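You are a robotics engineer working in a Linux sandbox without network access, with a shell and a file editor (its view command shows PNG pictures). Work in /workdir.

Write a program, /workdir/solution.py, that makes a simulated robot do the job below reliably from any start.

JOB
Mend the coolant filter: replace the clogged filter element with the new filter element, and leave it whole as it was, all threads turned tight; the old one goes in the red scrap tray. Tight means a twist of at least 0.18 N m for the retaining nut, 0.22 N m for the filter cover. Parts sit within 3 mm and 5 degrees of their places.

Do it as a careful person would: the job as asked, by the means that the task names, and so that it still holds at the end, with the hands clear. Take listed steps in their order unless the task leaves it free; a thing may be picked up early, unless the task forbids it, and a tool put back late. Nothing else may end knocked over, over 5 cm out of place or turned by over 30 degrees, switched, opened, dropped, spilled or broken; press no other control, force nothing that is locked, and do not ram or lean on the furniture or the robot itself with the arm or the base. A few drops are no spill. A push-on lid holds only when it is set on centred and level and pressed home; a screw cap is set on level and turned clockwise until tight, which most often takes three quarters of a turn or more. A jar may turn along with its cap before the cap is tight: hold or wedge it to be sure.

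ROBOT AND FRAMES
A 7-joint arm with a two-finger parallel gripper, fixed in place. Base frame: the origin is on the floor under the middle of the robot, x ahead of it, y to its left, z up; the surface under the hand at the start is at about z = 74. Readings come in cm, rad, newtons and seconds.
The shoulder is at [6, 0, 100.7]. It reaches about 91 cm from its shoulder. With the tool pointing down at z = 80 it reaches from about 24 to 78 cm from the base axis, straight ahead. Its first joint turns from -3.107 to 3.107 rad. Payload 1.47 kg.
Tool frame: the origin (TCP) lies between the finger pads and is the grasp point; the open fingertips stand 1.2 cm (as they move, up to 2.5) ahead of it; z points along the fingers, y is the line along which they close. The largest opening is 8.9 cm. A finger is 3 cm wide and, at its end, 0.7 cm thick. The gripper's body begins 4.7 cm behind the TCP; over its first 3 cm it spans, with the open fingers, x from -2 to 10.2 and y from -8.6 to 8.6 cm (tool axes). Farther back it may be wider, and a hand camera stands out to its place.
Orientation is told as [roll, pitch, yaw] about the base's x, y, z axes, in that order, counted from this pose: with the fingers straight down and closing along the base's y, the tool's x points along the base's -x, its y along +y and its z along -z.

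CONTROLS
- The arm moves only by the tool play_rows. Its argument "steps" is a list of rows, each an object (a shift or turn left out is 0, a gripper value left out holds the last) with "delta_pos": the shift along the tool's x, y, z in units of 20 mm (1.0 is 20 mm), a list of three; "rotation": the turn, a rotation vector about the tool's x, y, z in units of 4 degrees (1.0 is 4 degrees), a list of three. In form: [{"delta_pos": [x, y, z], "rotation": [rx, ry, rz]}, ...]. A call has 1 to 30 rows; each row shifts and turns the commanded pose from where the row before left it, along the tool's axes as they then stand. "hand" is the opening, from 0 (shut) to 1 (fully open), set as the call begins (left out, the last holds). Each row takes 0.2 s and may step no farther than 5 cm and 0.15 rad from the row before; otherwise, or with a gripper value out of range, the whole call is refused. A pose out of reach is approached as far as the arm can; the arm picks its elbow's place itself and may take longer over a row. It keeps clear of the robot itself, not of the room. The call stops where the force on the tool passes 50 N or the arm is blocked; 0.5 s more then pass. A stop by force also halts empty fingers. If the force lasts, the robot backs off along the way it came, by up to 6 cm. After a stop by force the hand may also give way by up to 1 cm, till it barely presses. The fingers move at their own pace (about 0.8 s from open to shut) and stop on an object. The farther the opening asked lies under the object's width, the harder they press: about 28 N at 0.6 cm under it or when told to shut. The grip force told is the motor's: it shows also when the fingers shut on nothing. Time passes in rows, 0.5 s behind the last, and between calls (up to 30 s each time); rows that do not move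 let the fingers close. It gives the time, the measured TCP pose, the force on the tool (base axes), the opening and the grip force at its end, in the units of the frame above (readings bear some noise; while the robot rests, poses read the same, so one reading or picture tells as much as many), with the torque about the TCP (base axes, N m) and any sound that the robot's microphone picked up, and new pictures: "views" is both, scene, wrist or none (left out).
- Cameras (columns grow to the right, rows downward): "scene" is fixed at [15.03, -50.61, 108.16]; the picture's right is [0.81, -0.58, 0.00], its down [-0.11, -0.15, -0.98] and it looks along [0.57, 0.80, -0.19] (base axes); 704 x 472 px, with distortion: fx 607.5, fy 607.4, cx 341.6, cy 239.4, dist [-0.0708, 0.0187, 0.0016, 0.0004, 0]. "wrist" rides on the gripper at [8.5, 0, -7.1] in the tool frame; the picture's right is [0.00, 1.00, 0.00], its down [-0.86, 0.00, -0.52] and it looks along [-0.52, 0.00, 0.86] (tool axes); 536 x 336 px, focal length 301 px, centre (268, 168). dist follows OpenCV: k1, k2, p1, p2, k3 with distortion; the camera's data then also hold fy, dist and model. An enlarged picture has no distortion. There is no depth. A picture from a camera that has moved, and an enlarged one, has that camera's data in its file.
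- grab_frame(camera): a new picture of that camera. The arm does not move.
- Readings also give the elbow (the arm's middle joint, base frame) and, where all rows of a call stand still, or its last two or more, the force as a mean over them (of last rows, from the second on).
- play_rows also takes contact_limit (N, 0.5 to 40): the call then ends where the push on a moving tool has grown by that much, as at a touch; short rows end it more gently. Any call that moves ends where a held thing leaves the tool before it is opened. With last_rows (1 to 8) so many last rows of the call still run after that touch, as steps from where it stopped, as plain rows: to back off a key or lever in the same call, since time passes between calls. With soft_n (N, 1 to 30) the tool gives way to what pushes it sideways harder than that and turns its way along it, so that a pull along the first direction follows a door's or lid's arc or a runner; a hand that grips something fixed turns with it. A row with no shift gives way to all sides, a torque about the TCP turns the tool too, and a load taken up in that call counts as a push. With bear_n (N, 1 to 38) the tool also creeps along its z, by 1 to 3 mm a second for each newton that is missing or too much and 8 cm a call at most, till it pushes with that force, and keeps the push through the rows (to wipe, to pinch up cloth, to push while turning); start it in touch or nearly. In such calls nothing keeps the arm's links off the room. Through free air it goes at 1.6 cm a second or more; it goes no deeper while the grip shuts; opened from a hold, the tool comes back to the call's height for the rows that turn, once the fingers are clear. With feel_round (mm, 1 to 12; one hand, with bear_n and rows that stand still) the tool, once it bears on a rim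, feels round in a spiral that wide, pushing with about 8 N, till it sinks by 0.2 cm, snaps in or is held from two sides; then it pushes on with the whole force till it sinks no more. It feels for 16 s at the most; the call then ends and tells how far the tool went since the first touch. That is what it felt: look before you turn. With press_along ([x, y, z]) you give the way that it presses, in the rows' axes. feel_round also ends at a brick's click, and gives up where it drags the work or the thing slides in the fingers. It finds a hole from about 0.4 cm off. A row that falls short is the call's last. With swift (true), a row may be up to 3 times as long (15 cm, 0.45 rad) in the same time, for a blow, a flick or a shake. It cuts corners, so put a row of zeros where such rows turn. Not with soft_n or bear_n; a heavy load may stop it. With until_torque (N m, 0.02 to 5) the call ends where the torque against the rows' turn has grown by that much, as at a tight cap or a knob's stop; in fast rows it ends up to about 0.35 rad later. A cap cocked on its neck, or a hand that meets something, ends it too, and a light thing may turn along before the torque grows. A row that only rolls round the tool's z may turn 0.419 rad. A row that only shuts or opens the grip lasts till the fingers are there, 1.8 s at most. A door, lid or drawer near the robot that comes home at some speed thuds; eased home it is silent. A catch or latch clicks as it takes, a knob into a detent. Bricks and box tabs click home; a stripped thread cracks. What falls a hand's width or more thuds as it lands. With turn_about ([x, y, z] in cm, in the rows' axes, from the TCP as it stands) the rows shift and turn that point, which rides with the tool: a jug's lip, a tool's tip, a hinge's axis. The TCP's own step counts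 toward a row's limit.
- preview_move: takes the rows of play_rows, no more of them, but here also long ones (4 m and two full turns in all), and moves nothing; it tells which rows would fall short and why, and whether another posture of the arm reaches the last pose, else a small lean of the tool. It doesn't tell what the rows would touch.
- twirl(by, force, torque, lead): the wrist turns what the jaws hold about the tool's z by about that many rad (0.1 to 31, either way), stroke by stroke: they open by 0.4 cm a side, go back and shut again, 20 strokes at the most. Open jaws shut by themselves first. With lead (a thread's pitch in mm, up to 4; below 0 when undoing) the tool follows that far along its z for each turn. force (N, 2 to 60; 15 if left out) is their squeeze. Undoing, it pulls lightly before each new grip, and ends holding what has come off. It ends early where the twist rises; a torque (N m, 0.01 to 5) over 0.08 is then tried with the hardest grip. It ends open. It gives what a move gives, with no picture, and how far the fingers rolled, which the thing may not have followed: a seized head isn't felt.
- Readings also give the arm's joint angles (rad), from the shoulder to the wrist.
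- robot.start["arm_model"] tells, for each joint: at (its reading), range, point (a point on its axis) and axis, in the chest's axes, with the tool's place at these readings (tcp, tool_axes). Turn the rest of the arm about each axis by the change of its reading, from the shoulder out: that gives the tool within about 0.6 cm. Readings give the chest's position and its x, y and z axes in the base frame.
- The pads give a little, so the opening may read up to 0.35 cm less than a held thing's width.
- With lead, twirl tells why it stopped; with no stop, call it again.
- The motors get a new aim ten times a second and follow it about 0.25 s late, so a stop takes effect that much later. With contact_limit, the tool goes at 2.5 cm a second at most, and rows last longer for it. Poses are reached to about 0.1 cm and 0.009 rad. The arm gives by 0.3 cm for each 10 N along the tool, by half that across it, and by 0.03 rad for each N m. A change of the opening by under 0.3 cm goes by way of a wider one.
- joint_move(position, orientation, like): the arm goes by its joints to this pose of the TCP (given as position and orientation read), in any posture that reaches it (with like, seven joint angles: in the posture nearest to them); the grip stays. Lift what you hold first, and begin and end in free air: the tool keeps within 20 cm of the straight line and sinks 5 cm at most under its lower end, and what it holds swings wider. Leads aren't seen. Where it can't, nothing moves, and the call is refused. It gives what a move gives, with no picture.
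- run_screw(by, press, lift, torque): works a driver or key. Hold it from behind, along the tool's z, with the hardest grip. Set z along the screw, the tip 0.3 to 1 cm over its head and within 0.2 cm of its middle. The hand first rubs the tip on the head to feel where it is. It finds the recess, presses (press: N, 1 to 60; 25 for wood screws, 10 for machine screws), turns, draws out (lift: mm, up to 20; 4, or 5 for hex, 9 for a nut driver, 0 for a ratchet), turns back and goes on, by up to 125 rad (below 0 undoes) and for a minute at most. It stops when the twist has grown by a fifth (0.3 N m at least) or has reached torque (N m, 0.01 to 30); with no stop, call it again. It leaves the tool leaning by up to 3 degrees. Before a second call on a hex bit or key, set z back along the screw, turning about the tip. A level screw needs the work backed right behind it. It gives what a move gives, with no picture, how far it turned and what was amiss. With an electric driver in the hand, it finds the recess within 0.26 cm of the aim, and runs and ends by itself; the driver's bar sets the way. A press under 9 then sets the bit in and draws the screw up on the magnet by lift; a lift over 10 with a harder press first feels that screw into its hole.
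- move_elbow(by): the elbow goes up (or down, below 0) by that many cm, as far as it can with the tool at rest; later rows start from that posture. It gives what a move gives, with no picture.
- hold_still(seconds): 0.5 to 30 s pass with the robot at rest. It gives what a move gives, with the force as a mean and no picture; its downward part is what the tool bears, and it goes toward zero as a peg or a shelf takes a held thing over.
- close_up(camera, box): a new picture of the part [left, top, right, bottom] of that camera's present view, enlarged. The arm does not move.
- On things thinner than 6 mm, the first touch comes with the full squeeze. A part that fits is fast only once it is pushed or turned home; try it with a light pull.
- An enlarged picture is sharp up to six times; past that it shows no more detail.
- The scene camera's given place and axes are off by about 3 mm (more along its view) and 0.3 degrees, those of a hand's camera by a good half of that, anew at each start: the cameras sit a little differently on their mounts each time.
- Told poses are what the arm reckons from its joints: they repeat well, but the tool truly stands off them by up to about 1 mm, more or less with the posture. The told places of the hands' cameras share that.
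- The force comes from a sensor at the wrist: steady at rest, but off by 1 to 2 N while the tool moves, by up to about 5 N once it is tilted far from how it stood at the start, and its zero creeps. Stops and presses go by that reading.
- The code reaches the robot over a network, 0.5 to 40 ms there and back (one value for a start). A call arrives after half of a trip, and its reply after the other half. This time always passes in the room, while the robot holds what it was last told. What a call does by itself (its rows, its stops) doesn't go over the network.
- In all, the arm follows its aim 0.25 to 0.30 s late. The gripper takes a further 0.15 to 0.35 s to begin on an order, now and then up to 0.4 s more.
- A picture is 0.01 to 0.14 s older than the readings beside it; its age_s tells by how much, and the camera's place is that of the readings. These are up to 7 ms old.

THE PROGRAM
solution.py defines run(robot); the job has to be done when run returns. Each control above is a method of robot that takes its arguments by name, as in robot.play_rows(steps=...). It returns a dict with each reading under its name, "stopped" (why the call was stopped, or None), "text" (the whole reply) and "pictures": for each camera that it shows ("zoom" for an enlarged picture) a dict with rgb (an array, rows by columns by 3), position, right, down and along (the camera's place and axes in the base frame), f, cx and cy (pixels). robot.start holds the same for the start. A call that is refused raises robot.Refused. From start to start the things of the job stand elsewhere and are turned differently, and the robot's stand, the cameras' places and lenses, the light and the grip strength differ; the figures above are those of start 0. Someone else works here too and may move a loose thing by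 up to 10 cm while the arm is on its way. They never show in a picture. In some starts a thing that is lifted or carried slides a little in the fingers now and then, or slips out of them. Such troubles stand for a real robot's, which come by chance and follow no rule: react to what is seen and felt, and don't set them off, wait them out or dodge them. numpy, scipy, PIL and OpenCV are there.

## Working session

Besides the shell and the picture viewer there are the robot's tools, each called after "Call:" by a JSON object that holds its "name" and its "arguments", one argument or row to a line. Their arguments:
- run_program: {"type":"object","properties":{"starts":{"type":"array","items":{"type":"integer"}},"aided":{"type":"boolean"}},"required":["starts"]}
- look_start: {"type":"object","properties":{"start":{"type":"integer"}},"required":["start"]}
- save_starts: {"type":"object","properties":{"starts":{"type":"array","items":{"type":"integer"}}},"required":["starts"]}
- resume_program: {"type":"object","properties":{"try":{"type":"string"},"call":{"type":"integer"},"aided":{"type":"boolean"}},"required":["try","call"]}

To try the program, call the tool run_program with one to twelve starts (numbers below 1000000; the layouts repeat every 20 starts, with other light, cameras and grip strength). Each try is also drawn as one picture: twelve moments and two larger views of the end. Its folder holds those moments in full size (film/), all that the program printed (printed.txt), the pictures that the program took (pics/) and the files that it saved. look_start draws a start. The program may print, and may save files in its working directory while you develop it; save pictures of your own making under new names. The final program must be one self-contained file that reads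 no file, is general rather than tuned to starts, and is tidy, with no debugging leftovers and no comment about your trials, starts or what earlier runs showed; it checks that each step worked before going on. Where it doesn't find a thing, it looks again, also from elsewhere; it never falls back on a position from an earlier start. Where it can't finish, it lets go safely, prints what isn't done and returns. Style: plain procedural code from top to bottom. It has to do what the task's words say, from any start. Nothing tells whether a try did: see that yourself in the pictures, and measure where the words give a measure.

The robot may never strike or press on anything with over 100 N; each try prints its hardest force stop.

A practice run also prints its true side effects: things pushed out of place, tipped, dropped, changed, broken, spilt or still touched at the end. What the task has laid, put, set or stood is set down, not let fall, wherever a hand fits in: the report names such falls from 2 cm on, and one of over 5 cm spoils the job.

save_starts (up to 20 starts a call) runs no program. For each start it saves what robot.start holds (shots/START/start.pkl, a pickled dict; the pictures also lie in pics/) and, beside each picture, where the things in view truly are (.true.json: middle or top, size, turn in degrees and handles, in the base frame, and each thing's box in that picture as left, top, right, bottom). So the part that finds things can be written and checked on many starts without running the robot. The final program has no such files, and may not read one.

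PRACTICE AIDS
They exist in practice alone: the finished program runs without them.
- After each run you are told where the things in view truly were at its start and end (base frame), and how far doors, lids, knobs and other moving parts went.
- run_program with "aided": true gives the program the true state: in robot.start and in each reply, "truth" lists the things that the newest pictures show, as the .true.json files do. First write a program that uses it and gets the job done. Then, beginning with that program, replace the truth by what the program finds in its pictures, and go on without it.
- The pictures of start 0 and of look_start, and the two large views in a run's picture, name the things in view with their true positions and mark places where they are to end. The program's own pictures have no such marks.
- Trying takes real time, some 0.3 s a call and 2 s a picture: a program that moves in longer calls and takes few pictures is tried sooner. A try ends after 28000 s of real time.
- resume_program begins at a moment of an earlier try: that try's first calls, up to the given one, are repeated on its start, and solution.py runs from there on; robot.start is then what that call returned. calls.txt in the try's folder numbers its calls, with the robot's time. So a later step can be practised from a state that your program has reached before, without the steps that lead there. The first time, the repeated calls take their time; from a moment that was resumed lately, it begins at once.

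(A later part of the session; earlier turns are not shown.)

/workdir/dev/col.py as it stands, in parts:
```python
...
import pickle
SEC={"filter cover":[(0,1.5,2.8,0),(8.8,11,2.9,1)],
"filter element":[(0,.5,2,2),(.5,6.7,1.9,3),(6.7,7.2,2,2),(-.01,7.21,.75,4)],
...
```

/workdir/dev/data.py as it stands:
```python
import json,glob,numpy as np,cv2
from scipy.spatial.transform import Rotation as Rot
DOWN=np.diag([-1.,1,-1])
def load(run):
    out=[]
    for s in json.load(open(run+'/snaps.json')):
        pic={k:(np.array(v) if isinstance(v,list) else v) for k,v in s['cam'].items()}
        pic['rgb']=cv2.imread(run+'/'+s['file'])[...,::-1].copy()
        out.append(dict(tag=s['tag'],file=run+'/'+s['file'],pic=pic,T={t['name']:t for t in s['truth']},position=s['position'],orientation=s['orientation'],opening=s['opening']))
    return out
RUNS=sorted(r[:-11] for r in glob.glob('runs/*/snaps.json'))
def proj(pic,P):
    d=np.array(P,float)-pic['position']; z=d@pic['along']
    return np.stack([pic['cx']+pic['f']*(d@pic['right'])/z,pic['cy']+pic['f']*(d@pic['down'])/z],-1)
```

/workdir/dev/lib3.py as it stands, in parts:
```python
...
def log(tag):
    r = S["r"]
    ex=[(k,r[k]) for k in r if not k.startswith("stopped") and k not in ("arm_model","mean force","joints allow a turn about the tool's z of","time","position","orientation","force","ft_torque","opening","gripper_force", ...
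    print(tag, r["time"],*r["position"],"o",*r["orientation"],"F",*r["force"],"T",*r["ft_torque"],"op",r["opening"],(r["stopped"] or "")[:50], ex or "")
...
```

```bash
cd /workdir && cat > dev/vis.py <<'EOF'
import cv2
import numpy as np
from scipy.spatial.transform import Rotation as Rot

UP = np.array([0.0, 0.0, 1.0])
S = {}
COLOURS = {
    "blue": ((-9, 9), (-9, -0.15), (0.15, 9)),
    "white": ((0.05, 9), (-0.06, 0.1), (-0.16, 0.06)),
    "pleat": ((-0.8, 0.1), (0.0, 0.1), (-0.18, -0.07)),
    "dark": ((-9, -1.0), (-0.2, 0.5), (-0.5, 0.2)),
    "brown": ((-1.5, 0.1), (0.09, 0.25), (-0.36, -0.18)),
    "dirt": ((-9, -0.9), (0.11, 0.4), (-0.45, -0.15)),
    "brass": ((-1.5, 9), (0.05, 0.4), (-9, -0.42)),
    "red": ((-9, 9), (0.55, 9), (-0.35, 0.3)),
    "black": ((-9, -0.45), (-0.1, 0.12), (-0.15, 0.1)),
    "bench": ((-0.45, 0.3), (-0.06, 0.06), (-0.06, 0.06)),
    "any": ((-9, 9), (-9, 9), (-9, 9)),
}
NAMES = list(COLOURS)
COVER = dict(name="filter cover", height=11.0, radius=2.9,
             sections=[(0, 1.5, 2.8, "blue"), (8.8, 11, 2.92, "blue"), (-0.01, 1.51, 2.45, "any")])
NEW = dict(name="filter element", height=7.2, radius=2.0,
           sections=[(0, 0.5, 2, "white"), (0.5, 6.7, 1.9, "pleat"), (6.7, 7.2, 2, "white"), (-0.01, 7.21, 0.78, "dark")])
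OLD = dict(name="clogged filter element", height=7.2, radius=2.0,
           sections=[(0, 0.5, 2, "brown"), (0.5, 6.7, 1.9, "dirt"), (6.7, 7.2, 2, "brown"), (-0.01, 7.21, 0.78, "dark")])
NUT = dict(name="retaining nut", height=1.8, radius=1.4,
           sections=[(0, 0.3, 1.5, "brass"), (0.3, 1.8, 1.33, "brass"), (-0.01, 1.81, 0.4, "dark")])


def unit(v):
    return v / np.linalg.norm(v, axis=-1, keepdims=True)


def prepare(picture):
    view = dict(picture)
    for key in ("position", "right", "down", "along"):
        view[key] = np.array(picture[key], float)
    light = np.log(cv2.GaussianBlur(picture["rgb"].astype(np.float32), (0, 0), 0.8) + 8)
    if "cast" not in S:
        S["cast"] = np.median(light[:200].reshape(-1, 3), axis=0)
    light -= S["cast"]
    tone = np.dstack([light.mean(2), light[..., 0] - light[..., 1], light[..., 2] - light[..., 1]])
    grey = (np.hypot(tone[..., 1], tone[..., 2]) < 0.08) & (np.abs(tone[..., 0] + 0.1) < 0.4)
    tone[..., 0] -= np.median(tone[..., 0][grey]) if grey.any() else 0
    view["tone"] = tone
    view["colour"] = {}
    dx = cv2.Sobel(tone, cv2.CV_32F, 1, 0) / 8 * np.float32([1, 2, 2])
    dy = cv2.Sobel(tone, cv2.CV_32F, 0, 1) / 8 * np.float32([1, 2, 2])
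    way = np.dstack([(dx * dx - dy * dy).sum(2), (2 * dx * dy).sum(2)])
    size = np.sqrt(np.linalg.norm(way, axis=2)) + 1e-6
    peak = cv2.dilate(size, np.ones((5, 5), np.uint8))
    view["edges"] = {0: way / (peak * peak + EPS ** 2)[..., None]}
    return view
EPS = 0.03


def colour(view, name):
    if name not in view["colour"]:
        low, high = np.float32(COLOURS[name]).T
        off = np.maximum(low - view["tone"], view["tone"] - high) / np.float32([0.45, 0.08, 0.08])
        like = np.clip(1 - off, 0, 1).prod(2)
        if name == "brass":
            like = np.maximum(like, 0.6 * (view["tone"][..., 0] > 0.3) * (view["tone"][..., 2] < -0.15))
        view["colour"][name] = like.astype(np.float32)
    return view["colour"][name]


def project(view, points):
    d = (points - view["position"]) @ np.array([view["right"], view["down"], view["along"]]).T
    return d[..., :2] / np.maximum(d[..., 2:], 0.1) * view["f"] + (view["cx"], view["cy"])


def on_plane(view, pixels, z):
    d = (pixels - (view["cx"], view["cy"])) / view["f"]
    rays = view["along"] + d[..., :1] * view["right"] + d[..., 1:] * view["down"]
    return view["position"] + rays * (z - view["position"][2]) / np.minimum(rays[..., 2:], -0.05)


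def sample(image, pixels):
    return cv2.remap(image, pixels.astype(np.float32), None, cv2.INTER_LINEAR)


def first_hit(part, eye, rays):
    near, found = np.full(len(rays), np.inf), np.full(len(rays), -1)
    a, b = (rays[:, :2] ** 2).sum(1) + 1e-9, rays[:, :2] @ eye[:2]
    for z0, z1, r, name in part["sections"]:
        q = b * b - a * (eye[:2] @ eye[:2] - r * r)
        root = np.sqrt(np.maximum(q, 0))
        t0, t1 = (z0 - eye[2]) / (rays[:, 2] + 1e-9), (z1 - eye[2]) / (rays[:, 2] + 1e-9)
        enter = np.maximum(np.minimum(t0, t1), (-b - root) / a)
        hit = (q > 0) & (enter < np.minimum(np.maximum(t0, t1), (root - b) / a)) & (enter < near)
        near[hit], found[hit] = enter[hit], NAMES.index(name)
    return found


def outline(part, centre, axis, camera):
    along = (camera - centre) @ axis
    across = camera - centre - along * axis + 1e-6
    eye = np.array([np.linalg.norm(across), 0, along + part["height"] / 2])
    frame = np.array([unit(across), np.cross(axis, unit(across)), axis])
    points, tangents = [], []
    for z0, z1, r, _ in part["sections"]:
        angles = np.arange(0, 2 * np.pi, 0.4 * min(1, r ** -0.7))
        c, s, one = np.cos(angles), np.sin(angles), np.ones_like(angles)
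        for z in (z0, z1):
            points.append(np.stack([r * c, r * s, z * one], 1))
            tangents.append(np.stack([-s, c, 0 * one], 1))
        c = min(1, r / eye[0])
        for z in np.arange(z0 + 0.15, z1, 0.45):
            points.append([[r * c, side * r * np.sqrt(1 - c * c), z] for side in (1, -1)])
            tangents.append([UP, UP])
    points, tangents = np.concatenate(points), np.concatenate(tangents)
    normals = unit(np.cross(tangents, points - eye) + 1e-9)
    sides = np.stack([first_hit(part, eye, points + k * normals - eye) for k in (0.02, -0.02)], 1)
    keep = (sides[:, 0] != sides[:, 1]) & (sides != NAMES.index("any")).all(1)
    return (points[keep] - UP * part["height"] / 2) @ frame, tangents[keep] @ frame, sides[keep]


def match(view, points, tangents, sides, blur):
    """points: poses x samples x 3"""
    if blur not in view["edges"]:
        view["edges"][blur] = cv2.GaussianBlur(view["edges"][0], (0, 0), blur) * np.hypot(1, blur / 1.1)
    pixels = project(view, points)
    middle = points.mean(0)
    way = unit(project(view, middle + 0.01 * tangents) - project(view, middle) + 1e-9)
    normal = np.stack([way[:, 1], -way[:, 0]], 1)
    double = np.stack([normal[:, 0] ** 2 - normal[:, 1] ** 2, 2 * normal[:, 0] * normal[:, 1]], 1)
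    score = np.minimum((sample(view["edges"][blur], pixels) * double).sum(2), 1)
    for side, sign in ((0, 1), (1, -1)):
        for index in set(sides[:, side]) - {-1}:
            rows = sides[:, side] == index
            like = sample(colour(view, NAMES[index]), pixels[:, rows] + SG * sign * (2 + 0.4 * blur) * normal[rows])
            score[:, rows] *= 0.15 + 0.85 * like
    return score.mean(1)
SG = 1


def refine(view, part, centre, axis, shifts, turns=(), spread=1.0):
    """shifts, turns: vectors that span the freedom"""
    rng = np.random.default_rng(0)
    shifts, turns = np.reshape(shifts, (-1, 3)), np.reshape(turns, (-1, 3))
    pixel = np.linalg.norm(centre - view["position"]) / view["f"]
    while True:
        points, tangents, sides = outline(part, centre, axis, view["position"])
        draws = rng.uniform(-spread, spread, (400, len(shifts) + len(turns)))
        draws[0] = 0
        moved = centre + draws[:, :len(shifts)] @ shifts
        turned = draws[:, len(shifts):] @ turns
        blur = 3 if spread > 8 * pixel else 1.5 if spread > 3 * pixel else 0
        scores = match(view, moved[:, None] + points + np.cross(turned[:, None], points), tangents, sides, blur)
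        best = scores.argmax()
        centre, axis = moved[best], Rot.from_rotvec(turned[best]).apply(axis)
        if spread < 0.4 * pixel:
            return scores[best], centre, axis
        spread *= 0.55
EOF
cat > dev/t1.py <<'EOF'
import sys; sys.path.insert(0,'dev')
from data import *
import vis; from vis import *
import time
PARTS={p['name']:p for p in (COVER,NEW,OLD,NUT)}
def draw(view,part,c,a,im=None,k=3,col=(0,255,0)):
    if im is None: im=cv2.resize(view['rgb'][...,::-1],None,fx=k,fy=k,interpolation=cv2.INTER_CUBIC)
    P,T,sd=outline(part,c,a,view['position'])
    for u in project(view,c+P): cv2.circle(im,tuple(np.int32(np.round((u+.5)*k-.5))),1,col,-1)
    return im
def crop(im,view,c,r,k=3,out=300):
    u=(project(view,c)+.5)*k; h=int(r*view['f']/((c-view['position'])@view['along'])*k)
    return cv2.resize(cv2.getRectSubPix(im,(2*h,2*h),tuple(map(float,u))),(out,out),interpolation=cv2.INTER_AREA)
def sheet(ims,cols,name='/tmp/m.png'):
    while len(ims)%cols: ims.append(np.zeros_like(ims[0]))
    cv2.imwrite(name,np.vstack([np.hstack(ims[i:i+cols]) for i in range(0,len(ims),cols)]))
def views(run):
    S.clear(); L=load(run); prepare([s for s in L if s['tag']=='survey'][0]['pic'])
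    return [s for s in L if 'scene' not in s['tag']]
if __name__=='__main__':
  ims=[]
  for sg in (1,-1):
    vis.SG=sg; sc=[]
    for s in views('runs/014_start3'):
        if s['tag'] not in ('hover','left','new_on','done','cal','around'): continue
        v=prepare(s['pic'])
        n=min((n for n in s['T'] if n in PARTS),key=lambda n:np.hypot(*(np.array(s['T'][n]['centre'])-s['position'])[:2])-.01*s['T'][n]['centre'][2]-.5*(n=='filter cover'))
        c=np.array(s['T'][n]['centre']); t=time.time()
        q,c2,a=refine(v,PARTS[n],c,UP,np.eye(3)[:2]); sc.append(round(q,2))
        if sg==1:
            im=crop(draw(v,PARTS[n],c2,a),v,c2,PARTS[n]['height']*.45+2); cv2.putText(im,f"{s['tag']} {q:.2f} {(c2-c)[:2].round(2)}",(2,14),0,.5,(0,255,255)); ims.append(im)
    print(sg,np.array(sc),time.time()-t)
  sheet(ims,6)
EOF
python dev/t1.py
```

```text
1 [0.29 0.27 0.23 0.24 0.29 0.27 0.25 0.21 0.26 0.3  0.21 0.23 0.27 0.27
 0.17 0.28 0.29 0.23] 0.03142881393432617
-1 [0.16 0.2  0.15 0.13 0.24 0.07 0.06 0.05 0.06 0.13 0.11 0.21 0.06 0.1
 0.12 0.28 0.19 0.13] 0.026453495025634766
```

View /tmp/m.png

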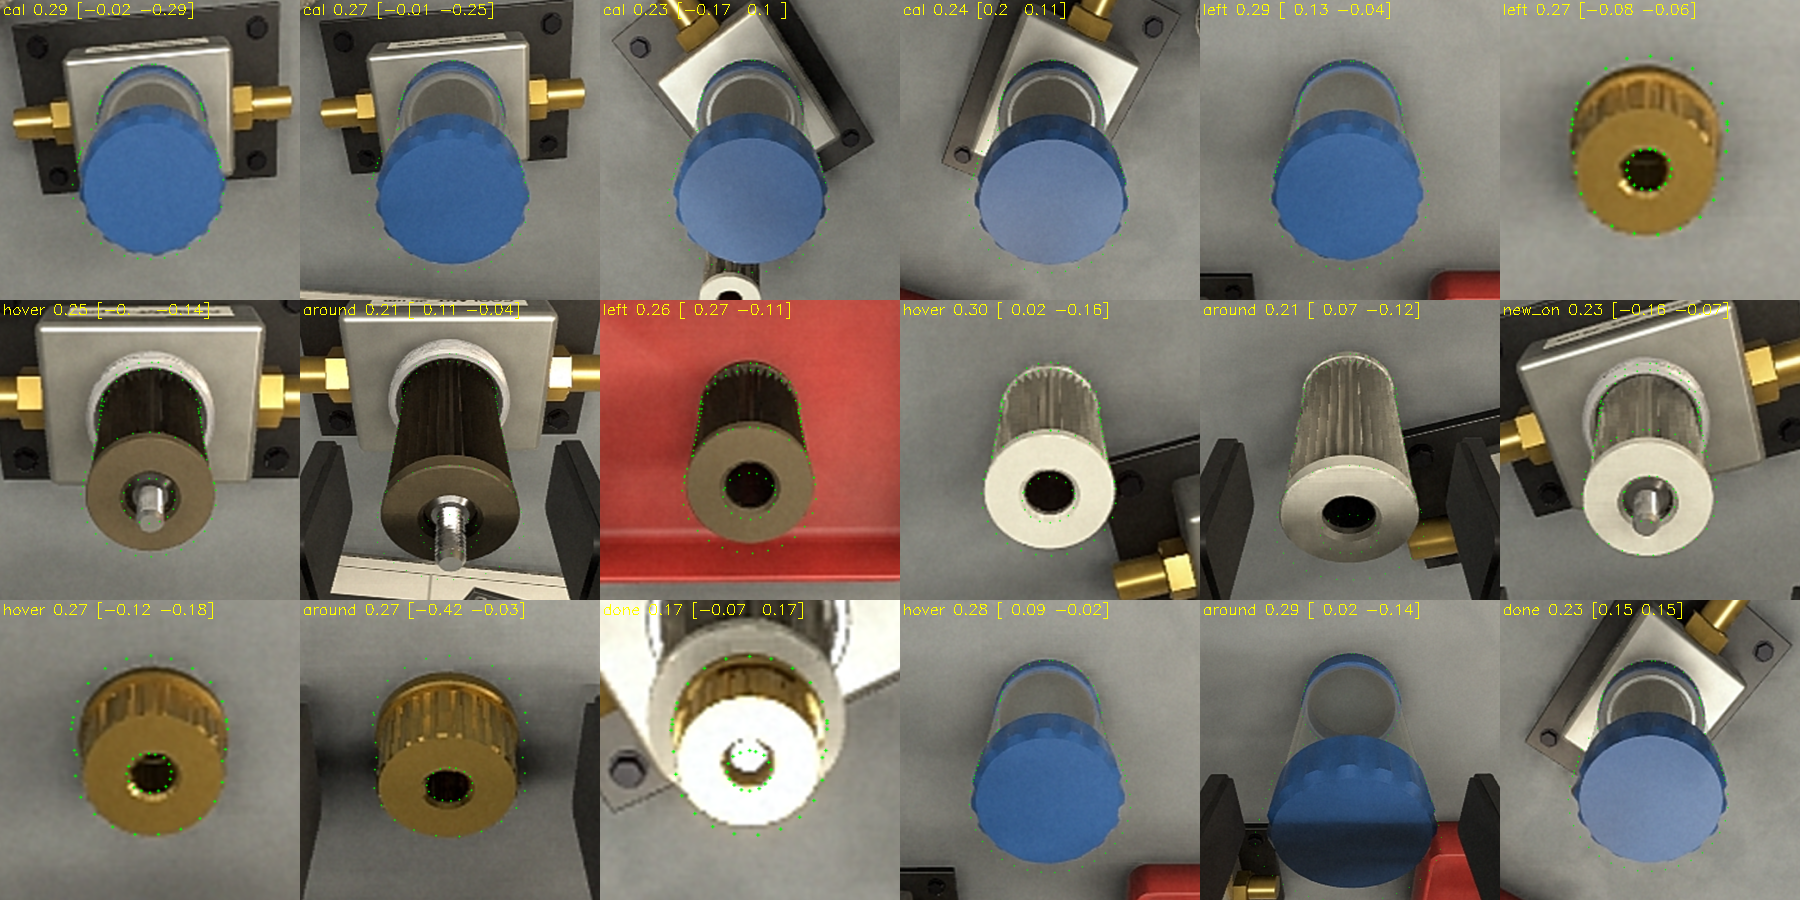

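```bash
cd /workdir && cat > dev/dims.py <<'EOF'
import sys; sys.path.insert(0,'dev')
from t1 import *
import pickle
dims=dict(c_r=2.8,c_z=8.8,c_top=2.8,c_ch=10.7,g_r=2.8,g_z=1.5,g_0=0.0,e_r=2.0,e_p=1.85,e_t=.4,e_h=.78,n_f=1.4,n_fz=.3,n_r=1.28,n_h=.42,n_top=1.8)
def models(d):
    el=lambda a,b:[(0,d['e_t'],d['e_r'],a),(d['e_t'],7.2-d['e_t'],d['e_p'],b),(7.2-d['e_t'],7.2,d['e_r'],a),(-.01,7.21,d['e_h'],'dark')]
    COVER['sections']=[(d['g_0'],d['g_z'],d['g_r'],'blue'),(d['c_z'],d['c_ch'],d['c_r'],'blue'),(d['c_ch'],11,d['c_top'],'blue'),(d['g_0']-.01,d['g_z']+.01,2.45,'any')]
    NEW['sections']=el('white','pleat'); OLD['sections']=el('brown','dirt')
    NUT['sections']=[(0,d['n_fz'],d['n_f'],'brass'),(d['n_fz'],d['n_top'],d['n_r'],'brass'),(-.01,d['n_top']+.01,d['n_h'],'dark')]
R={}
for run in RUNS[::2]:
    R[run]=[]
    for s in views(run):
        if s['tag'] not in ('hover','left','new_on','cal','around','nut_on','low'): continue
        ns=[n for n in s['T'] if n in PARTS and s['T'][n]['tilt']<.5 and np.hypot(*(np.array(s['T'][n]['centre'])-s['position'])[:2])<2]
        if not ns: continue
        n=max(ns,key=lambda n:s['T'][n]['centre'][2]+10*(n=='filter cover'))
        v=prepare(s['pic']); 
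        for m in ('blue','white','pleat','dark','brown','dirt','brass'):
            if any(m==x[3] for x in PARTS[n]['sections']): colour(v,m)
        del v['tone'],v['rgb']
        R[run].append([v,n,np.array(s['T'][n]['centre'],float)])
def moved(v,P,x):
    A=np.array([v['right'],v['down'],v['along']]); d=P-v['position']
    return P-(x[:,:3]@A)[:,None]-np.cross((x[:,3:]@A)[:,None]*.03,d)
X={r:np.zeros(6) for r in R}
rng=np.random.default_rng(0)
for it,blur in enumerate((3,1.5,1.5,0,0)):
    models(dims)
    for r,L in R.items():
        O=[outline(PARTS[n],c,UP,v['position']) for v,n,c in L]
        for sp in (.2,.1,.05,.03,.02,.01)[it>0:]:
            x=X[r]+rng.normal(0,sp,(200,6)); x[0]=X[r]
            sc=sum(match(v,moved(v,c+o[0],x),o[1],o[2],blur) for (v,n,c),o in zip(L,O))/len(L)
            X[r]=x[np.argsort(-sc)[:3]].mean(0)
    for k in dims:
        names={'c':['filter cover'],'g':['filter cover'],'e':['filter element','clogged filter element'],'n':['retaining nut']}[k[0]]
        vals=dims[k]+np.array([-2,-1,0,1,2])*(.05 if it<2 else .025)*(2 if k in('c_z','c_ch','g_z','g_0') else 1); sc=[]
        for val in vals:
            models({**dims,k:val}); t=[]
            for r,L in R.items():
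                for v,n,c in L:
                    if n in names:
                        o=outline(PARTS[n],c,UP,v['position']); t.append(match(v,moved(v,c+o[0],X[r][None]),o[1],o[2],blur)[0])
            sc.append(np.mean(t))
        dims[k]=round(float(vals[np.argmax(sc)]),3)
        if k in('g_0','e_h','n_top'): print(k,round(max(sc),3),end=' ')
    print(dims,flush=True)
for r in X: print(r,X[r][:3].round(2),np.degrees(X[r][3:]*.03).round(2))
EOF
time python dev/dims.py
```

```text
Traceback (most recent call last):
  File "/workdir/dev/dims.py", line 34, in <module>
    sc=sum(match(v,moved(v,c+o[0],x),o[1],o[2],blur) for (v,n,c),o in zip(L,O))/len(L)
       ~~~~~~~~~~~~~~~~~~~~~~~~~~~~~~~~~~~~~~~~~~~~~~~~~~~~~~~~~~~~~~~~~~~~~~~~^~~~~~~
ZeroDivisionError: division by zero

real	0m9.185s
user	0m8.362s
sys	0m0.915s
```

```bash
cd /workdir && sed -i 's/^def moved/R={r:L for r,L in R.items() if len(L)>5}\ndef moved/' dev/dims.py && time python dev/dims.py
```

```text
g_0 0.651 e_h 0.52 n_top 0.647 {'c_r': 2.85, 'c_z': 8.7, 'c_top': 2.75, 'c_ch': 10.8, 'g_r': 2.8, 'g_z': 1.5, 'g_0': 0.0, 'e_r': 1.95, 'e_p': 1.95, 'e_t': 0.4, 'e_h': 0.78, 'n_f': 1.35, 'n_fz': 0.25, 'n_r': 1.33, 'n_h': 0.37, 'n_top': 1.8}
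g_0 0.564 e_h 0.436 n_top 0.59 {'c_r': 2.85, 'c_z': 8.8, 'c_top': 2.75, 'c_ch': 10.8, 'g_r': 2.8, 'g_z': 1.5, 'g_0': 0.0, 'e_r': 1.95, 'e_p': 1.95, 'e_t': 0.45, 'e_h': 0.78, 'n_f': 1.4, 'n_fz': 0.25, 'n_r': 1.33, 'n_h': 0.37, 'n_top': 1.8}
g_0 0.575 e_h 0.439 n_top 0.593 {'c_r': 2.875, 'c_z': 8.9, 'c_top': 2.75, 'c_ch': 10.8, 'g_r': 2.825, 'g_z': 1.5, 'g_0': 0.0, 'e_r': 1.95, 'e_p': 1.95, 'e_t': 0.45, 'e_h': 0.78, 'n_f': 1.425, 'n_fz': 0.275, 'n_r': 1.33, 'n_h': 0.37, 'n_top': 1.8}
g_0 0.481 e_h 0.337 n_top 0.502 {'c_r': 2.875, 'c_z': 9.0, 'c_top': 2.75, 'c_ch': 10.8, 'g_r': 2.825, 'g_z': 1.5, 'g_0': 0.0, 'e_r': 1.95, 'e_p': 1.95, 'e_t': 0.475, 'e_h': 0.755, 'n_f': 1.425, 'n_fz': 0.275, 'n_r': 1.33, 'n_h': 0.37, 'n_top': 1.8}
g_0 0.482 e_h 0.338 n_top 0.502 {'c_r': 2.875, 'c_z': 9.0, 'c_top': 2.75, 'c_ch': 10.8, 'g_r': 2.825, 'g_z': 1.5, 'g_0': 0.0, 'e_r': 1.95, 'e_p': 1.95, 'e_t': 0.475, 'e_h': 0.755, 'n_f': 1.425, 'n_fz': 0.275, 'n_r': 1.33, 'n_h': 0.37, 'n_top': 1.8}
runs/013_start0 [-0.07  0.06  0.17] [-0.02  0.29 -0.24]
runs/014_start1 [-0.08 -0.   -0.08] [-0.32  0.25  0.01]
runs/014_start3 [ 0.09  0.12 -0.63] [-0.05  0.05  0.55]
runs/014_start5 [-0.07  0.11 -0.04] [-0.15 -0.4   0.19]
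runs/014_start7 [ 0.14 -0.05 -0.14] [-0.23  0.24 -0.12]
runs/015_start12 [ 0.07 -0.07  0.06] [-0.25  0.03 -0.03]
runs/015_start14 [-0.29  0.14 -0.07] [ 0.08 -0.05  0.06]
runs/015_start17 [-0.03  0.13  0.14] [-0.14 -0.   -0.26]
runs/015_start19 [0.14 0.11 0.12] [-0.12  0.07 -0.41]
runs/015_start25 [ 0.01  0.07 -0.18] [-0.19  0.14  0.05]
real	0m31.719s
user	0m30.189s
sys	0m1.526s
```

```bash
cd /workdir && python - <<'EOF'
import re
s=open('dev/vis.py').read()
s=s.replace('[(0, 1.5, 2.8, "blue"), (8.8, 11, 2.92, "blue"), (-0.01, 1.51, 2.45, "any")]','[(0, 1.5, 2.82, "blue"), (9, 10.8, 2.88, "blue"), (10.8, 11, 2.75, "blue"), (-0.01, 1.51, 2.45, "any")]')
s=s.replace('(0, 0.5, 2, ','(0, 0.5, 1.96, ').replace('(0.5, 6.7, 1.9, ','(0.5, 6.7, 1.94, ').replace('(6.7, 7.2, 2, ','(6.7, 7.2, 1.96, ').replace('0.78, "dark"','0.76, "dark"')
s=s.replace('(0, 0.3, 1.5, "brass"), (0.3, 1.8, 1.33, "brass"), (-0.01, 1.81, 0.4, "dark")','(0, 0.28, 1.43, "brass"), (0.28, 1.8, 1.33, "brass"), (-0.01, 1.81, 0.37, "dark")')
s=s.replace("    return score.mean(1)","    S['last']=score\n    return score.mean(1)")
open('dev/vis.py','w').write(s)
EOF
cat > dev/t2.py <<'EOF'
import sys; sys.path.insert(0,'dev')
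from t1 import *
def show(v,part,c,a,txt='',k=4,out=300):
    im=cv2.resize(v['rgb'][...,::-1],None,fx=k,fy=k,interpolation=cv2.INTER_CUBIC)
    P,T,sd=outline(part,c,a,v['position']); q=match(v,(c+P)[None],T,sd,1.5)[0]
    r=part['height']*.45+1.8
    rad=max(1,int(r*v['f']/((c-v['position'])@v['along'])*k/70))
    for u,s in zip(project(v,c+P),S['last'][0]): cv2.circle(im,tuple(np.int32(np.round((u+.5)*k-.5))),rad,(0,255,0) if s>.5 else (0,255,255) if s>.25 else (0,0,255),-1)
    im=crop(im,v,c,r,k,out); cv2.putText(im,f"{txt} {q:.2f}",(2,14),0,.5,(255,255,0)); return im
if __name__=='__main__':
  ims=[]
  for run in ('runs/014_start3','runs/014_start7','runs/015_start19'):
    for s in views(run):
        if s['tag'] not in ('survey','hover','left','new_on','over','around'): continue
        ns=[n for n in s['T'] if 'element' in n and (np.hypot(*(np.array(s['T'][n]['centre'])-s['position'])[:2])<1 or s['tag']=='survey' and n=='filter element')]
        if not ns or s['tag']=='over' and s['opening']>4.5 or s['tag']=='over' and s['opening']<3: continue
        n=ns[0]; v=prepare(s['pic']); c=np.array(s['T'][n]['centre'])
        q,c2,a=refine(v,PARTS[n],c,UP,np.eye(3),spread=.8)
        ims.append(show(v,PARTS[n],c2,a,s['tag'],out=240))
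  sheet(ims,8)
EOF
python dev/t2.py
```

```text
(no output)
```

View /tmp/m.png

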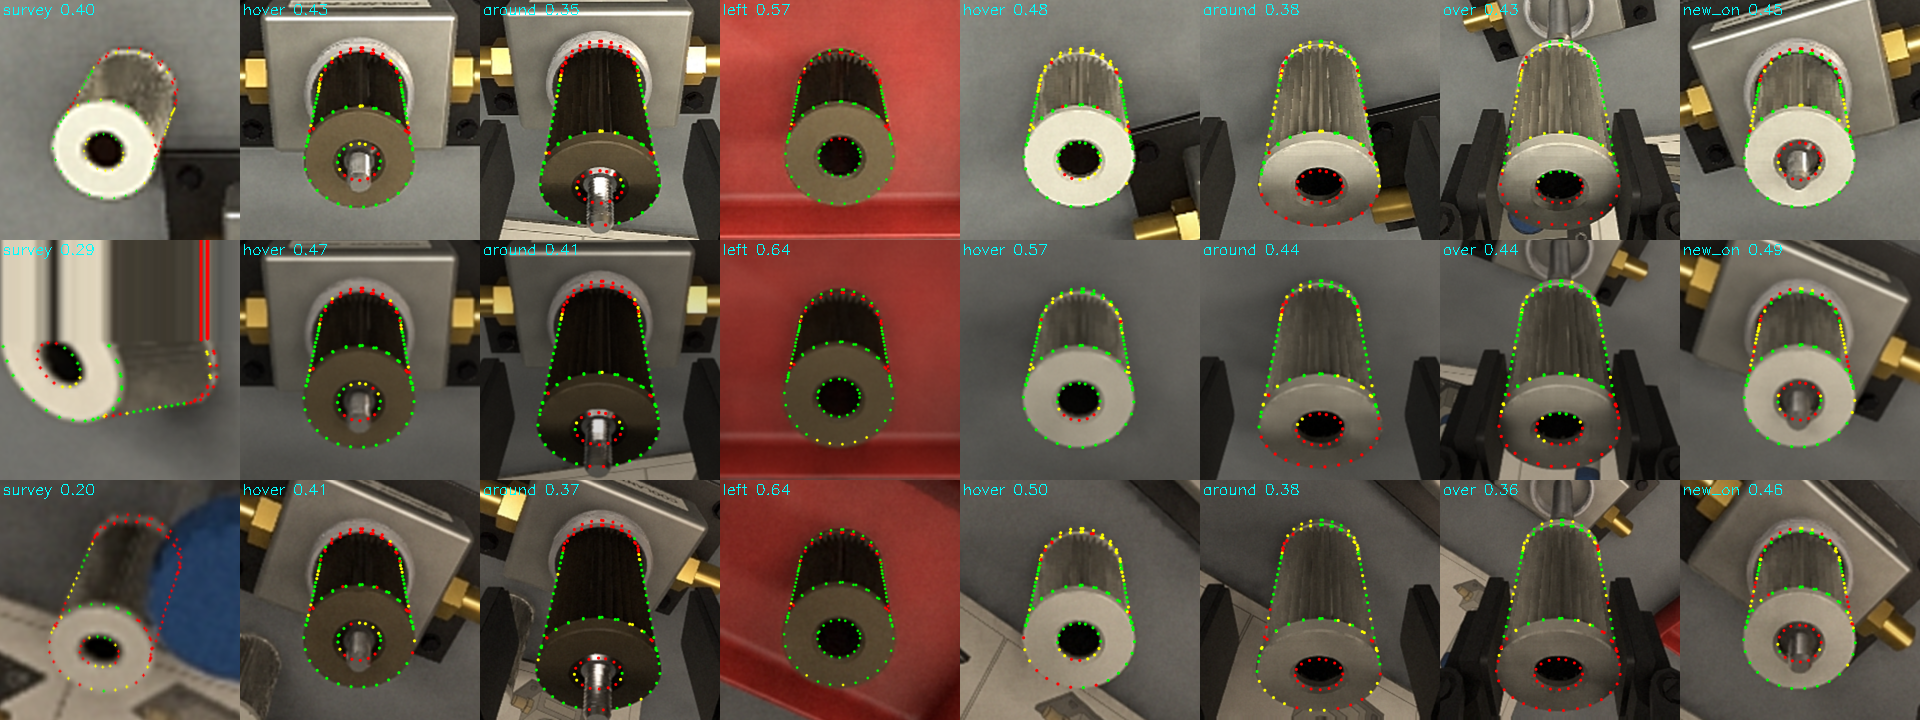

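```bash
cd /workdir && cat > dev/t3.py <<'EOF'
import sys; sys.path.insert(0,'dev')
from t1 import *
ims=[]
for run in ('runs/014_start3','runs/015_start15','runs/015_start20'):
    L=load(run); s=[s for s in L if s['tag']=='survey'][0]; S.clear(); v=prepare(s['pic'])
    T={**L[0]['T'],**s['T']}
    print({k:T['leaflet'][k] for k in T['leaflet'] if k!='box'},T['filter cover']['yaw'],T['red scrap tray']['yaw'],[n for n in T])
    for n,z,R in (('leaflet',74.05,30),('red scrap tray',77.5,12),('filter cover',74.6,12)):
        t=T[n]; c=np.array(t.get('centre',t.get('top')),float); y=np.radians(t['yaw'])
        u=np.array([np.cos(y),np.sin(y),0]); w=np.cross(UP,u)
        g=(np.arange(480)-239.5)/240*R
        P=c*[1,1,0]+UP*z+g[None,:,None]*u-g[:,None,None]*w
        im=sample(v['rgb'],project(v,P))[...,::-1].copy()
        for k in range(-R,R+1,2 if R<20 else 5):
            p=int(round(239.5+k*240/R)); cv2.line(im,(p,0),(p,479),(0,255,0) if k else (0,0,255),1); cv2.line(im,(0,p),(479,p),(0,255,0) if k else (0,0,255),1)
        ims.append(im)
sheet(ims,3)
EOF
python dev/t3.py
```

```text
Traceback (most recent call last):
  File "/workdir/dev/t3.py", line 7, in <module>
    print({k:T['leaflet'][k] for k in T['leaflet'] if k!='box'},T['filter cover']['yaw'],T['red scrap tray']['yaw'],[n for n in T])
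                                      ~^^^^^^^^^^^
KeyError: 'leaflet'
```

View /tmp/m.png

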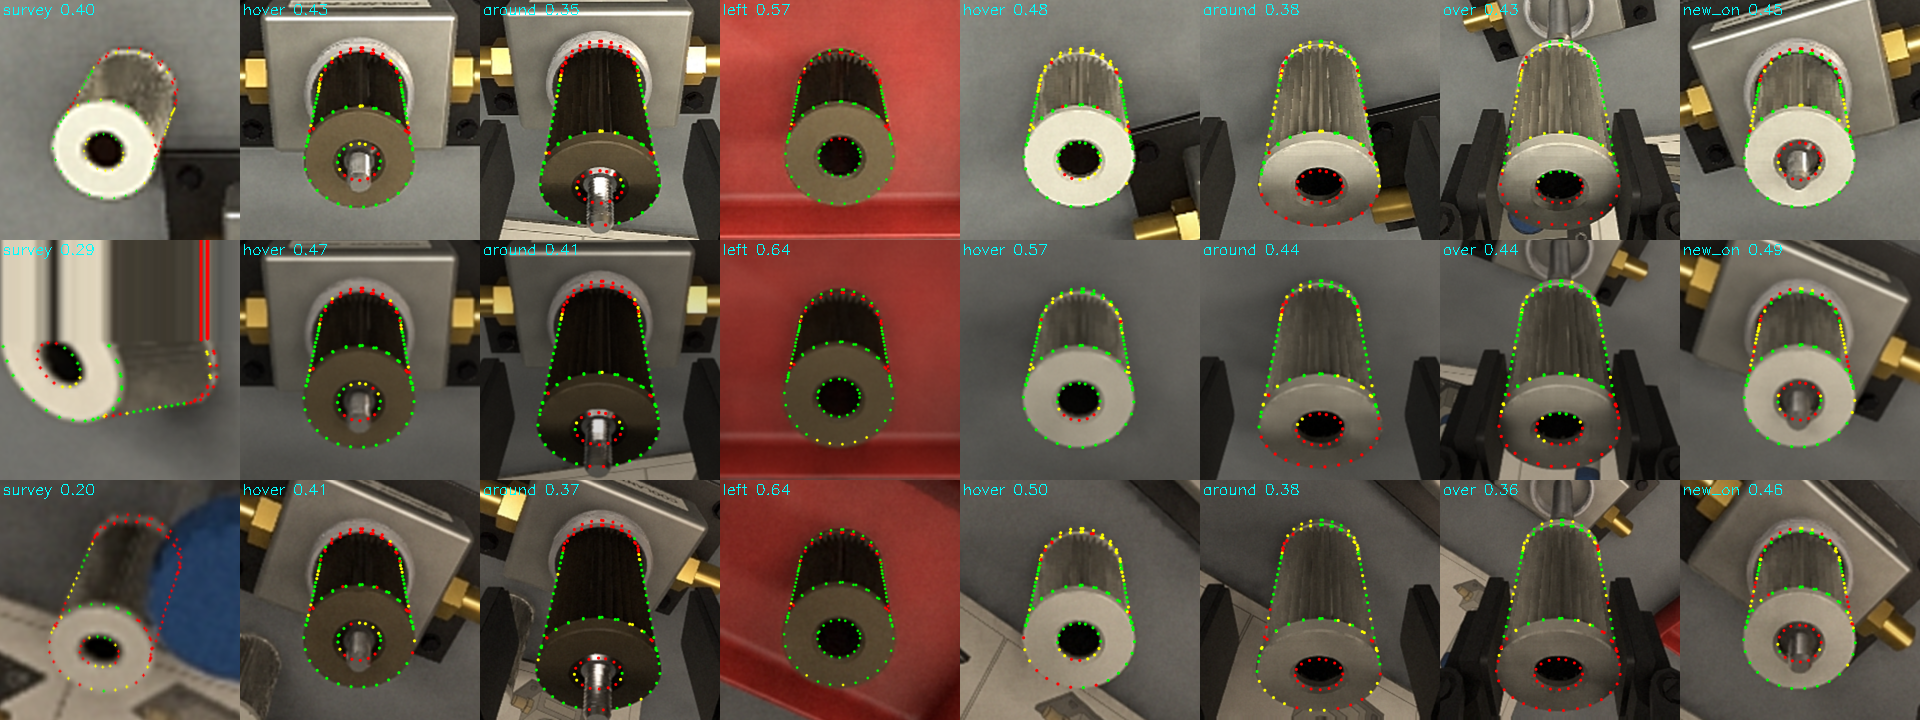

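```bash
cd /workdir && python - <<'EOF'
import sys; sys.path.insert(0,'dev')
from data import *
for r in RUNS:
    T={}
    for s in load(r): T={**s['T'],**T}
    print(r[5:],[ (n,t.get('centre',t.get('top')),t.get('size'),t['yaw']) for n,t in T.items() if n not in ("retaining nut","clogged filter element","filter element","scrap tray","red scrap tray")])
EOF
cat shots/3/pics/000_scene.true.json | tr -d ' \n' | cut -c1-1200
```

```text
013_start0 [('filter cover', [62.0, 5.0, 83.5], [5.9, 5.9, 11.0], -90.0), ('leaflet', [91.2, 7.8, 87.3], [42.0, 19.3, 26.5], -92.0)]
013_start16 [('filter cover', [57.0, 0.0, 83.5], [5.9, 5.9, 11.0], -90.0), ('leaflet', [78.1, -12.4, 87.3], [42.0, 19.3, 26.5], -70.0)]
014_start1 [('filter cover', [57.0, 5.0, 83.5], [5.9, 5.9, 11.0], -90.0), ('leaflet', [83.4, 1.3, 87.3], [42.0, 19.3, 26.5], -103.0)]
014_start2 [('filter cover', [57.0, 10.0, 83.5], [5.9, 5.9, 11.0], -90.0), ('leaflet', [80.6, 6.2, 87.3], [42.0, 19.3, 26.5], -91.0)]
014_start3 [('filter cover', [62.0, 0.0, 83.5], [5.9, 5.9, 11.0], -90.0), ('leaflet', [89.7, 3.7, 87.3], [42.0, 19.3, 26.5], -100.0)]
014_start4 [('filter cover', [57.0, 0.0, 83.5], [5.9, 5.9, 11.0], -90.0), ('leaflet', [84.7, 5.2, 87.3], [42.0, 19.3, 26.5], -98.0)]
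014_start5 [('filter cover', [57.0, -10.0, 83.5], [5.9, 5.9, 11.0], -90.0), ('leaflet', [85.5, -4.3, 87.3], [42.0, 19.3, 26.5], -86.0)]
014_start6 [('filter cover', [62.0, 0.0, 83.5], [5.9, 5.9, 11.0], -90.0), ('leaflet', [81.5, -8.9, 87.3], [42.0, 19.3, 26.5], -77.0)]
014_start7 [('filter cover', [57.0, 0.0, 83.5], [5.9, 5.9, 11.0], -90.0), ('leaflet', [84.2, -0.9, 87.3], [42.0, 19.3, 26.5], -78.0)]
014_start8 [('filter cover', [47.4, -40.3, 83.5], [5.9, 5.9, 11.0], -135.0), ('leaflet', [66.9, -54.2, 87.3], [42.0, 19.3, 26.5], -126.0)]
015_start10 [('filter cover', [50.9, 43.8, 83.5], [5.9, 5.9, 11.0], -45.0), ('leaflet', [77.9, 55.7, 87.3], [42.0, 19.3, 26.5], -54.0)]
015_start11 [('filter cover', [57.0, 5.0, 83.5], [5.9, 5.9, 11.0], -90.0), ('leaflet', [81.0, 12.0, 87.3], [42.0, 19.3, 26.5], -81.0)]
015_start12 [('filter cover', [57.0, 10.0, 83.5], [5.9, 5.9, 11.0], -90.0), ('leaflet', [86.6, 18.3, 87.3], [42.0, 19.3, 26.5], -83.0)]
015_start13 [('filter cover', [54.4, 40.3, 83.5], [5.9, 5.9, 11.0], -45.0), ('leaflet', [70.6, 56.8, 87.3], [42.0, 19.3, 26.5], -38.0)]
015_start14 [('filter cover', [62.0, 0.0, 83.5], [5.9, 5.9, 11.0], -90.0), ('leaflet', [88.9, -2.3, 87.3], [42.0, 19.3, 26.5], -80.0)]
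015_start15 [('filter cover', [62.0, -5.0, 83.5], [5.9, 5.9, 11.0], -90.0), ('leaflet', [84.9, 7.1, 87.3], [42.0, 19.3, 26.5], -91.0)]
015_start17 [('filter cover', [62.0, 0.0, 83.5], [5.9, 5.9, 11.0], -90.0), ('leaflet', [89.5, -10.4, 87.3], [42.0, 19.3, 26.5], -81.0)]
015_start18 [('filter cover', [57.0, 5.0, 83.5], [5.9, 5.9, 11.0], -90.0), ('leaflet', [85.3, -3.7, 87.3], [42.0, 19.3, 26.5], -88.0)]
015_start19 [('filter cover', [62.0, -5.0, 83.5], [5.9, 5.9, 11.0], -90.0), ('leaflet', [85.7, -16.2, 87.3], [42.0, 19.3, 26.5], -90.0)]
015_start20 [('filter cover', [62.0, 5.0, 83.5], [5.9, 5.9, 11.0], -90.0), ('leaflet', [91.2, 7.8, 87.3], [42.0, 19.3, 26.5], -92.0)]
015_start25 [('filter cover', [57.0, -10.0, 83.5], [5.9, 5.9, 11.0], -90.0), ('leaflet', [85.5, -4.3, 87.3], [42.0, 19.3, 26.5], -86.0)]
015_start9 [('filter cover', [57.0, 0.0, 83.5], [5.9, 5.9, 11.0], -90.0), ('leaflet', [83.0, 10.2, 87.3], [42.0, 19.3, 26.5], -95.0)]
016_start10 [('filter cover', [50.9, 43.8, 83.5], [5.9, 5.9, 11.0], -45.0), ('leaflet', [77.9, 55.7, 87.3], [42.0, 19.3, 26.5], -54.0)]
{"time_s":0.0,"things":[{"name":"filterelement","centre":[54.3,-8.6,77.6],"size":[4.0,4.0,7.2],"yaw":134.0,"tilt":0,"foot_top_z":[74.0,81.2],"box":[352,335,377,385]},{"name":"retainingnut","centre":[62.0,0.0,86.1],"size":[3.0,3.0,1.8],"yaw":-90.0,"tilt":0,"foot_top_z":[85.2,87.0],"box":[372,289,388,296]},{"name":"filtercover","centre":[62.0,0.0,83.5],"size":[5.9,5.9,11.0],"yaw":-90.0,"tilt":0,"foot_top_z":[78.0,89.0],"box":[363,269,397,337]},{"name":"cloggedfilterelement","centre":[62.0,0.0,81.6],"size":[4.0,4.0,7.2],"yaw":-90.0,"tilt":0,"foot_top_z":[78.0,85.2],"box":[368,292,391,329]},{"name":"redscraptray","top":[63.0,28.0,74.4],"size":[15.6,11.6],"yaw":-90.0}]}
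```

```bash
cd /workdir && python - <<'EOF'
s=open('dev/t3.py').read()
s=s.replace("T={**L[0]['T'],**s['T']}","T={}\n    for x in L: T={**x['T'],**T}")
s=s.replace("    print({k:","    0 and print({k:")
open('dev/t3.py','w').write(s)
EOF
python dev/t3.py
```

```text
(no output)
```

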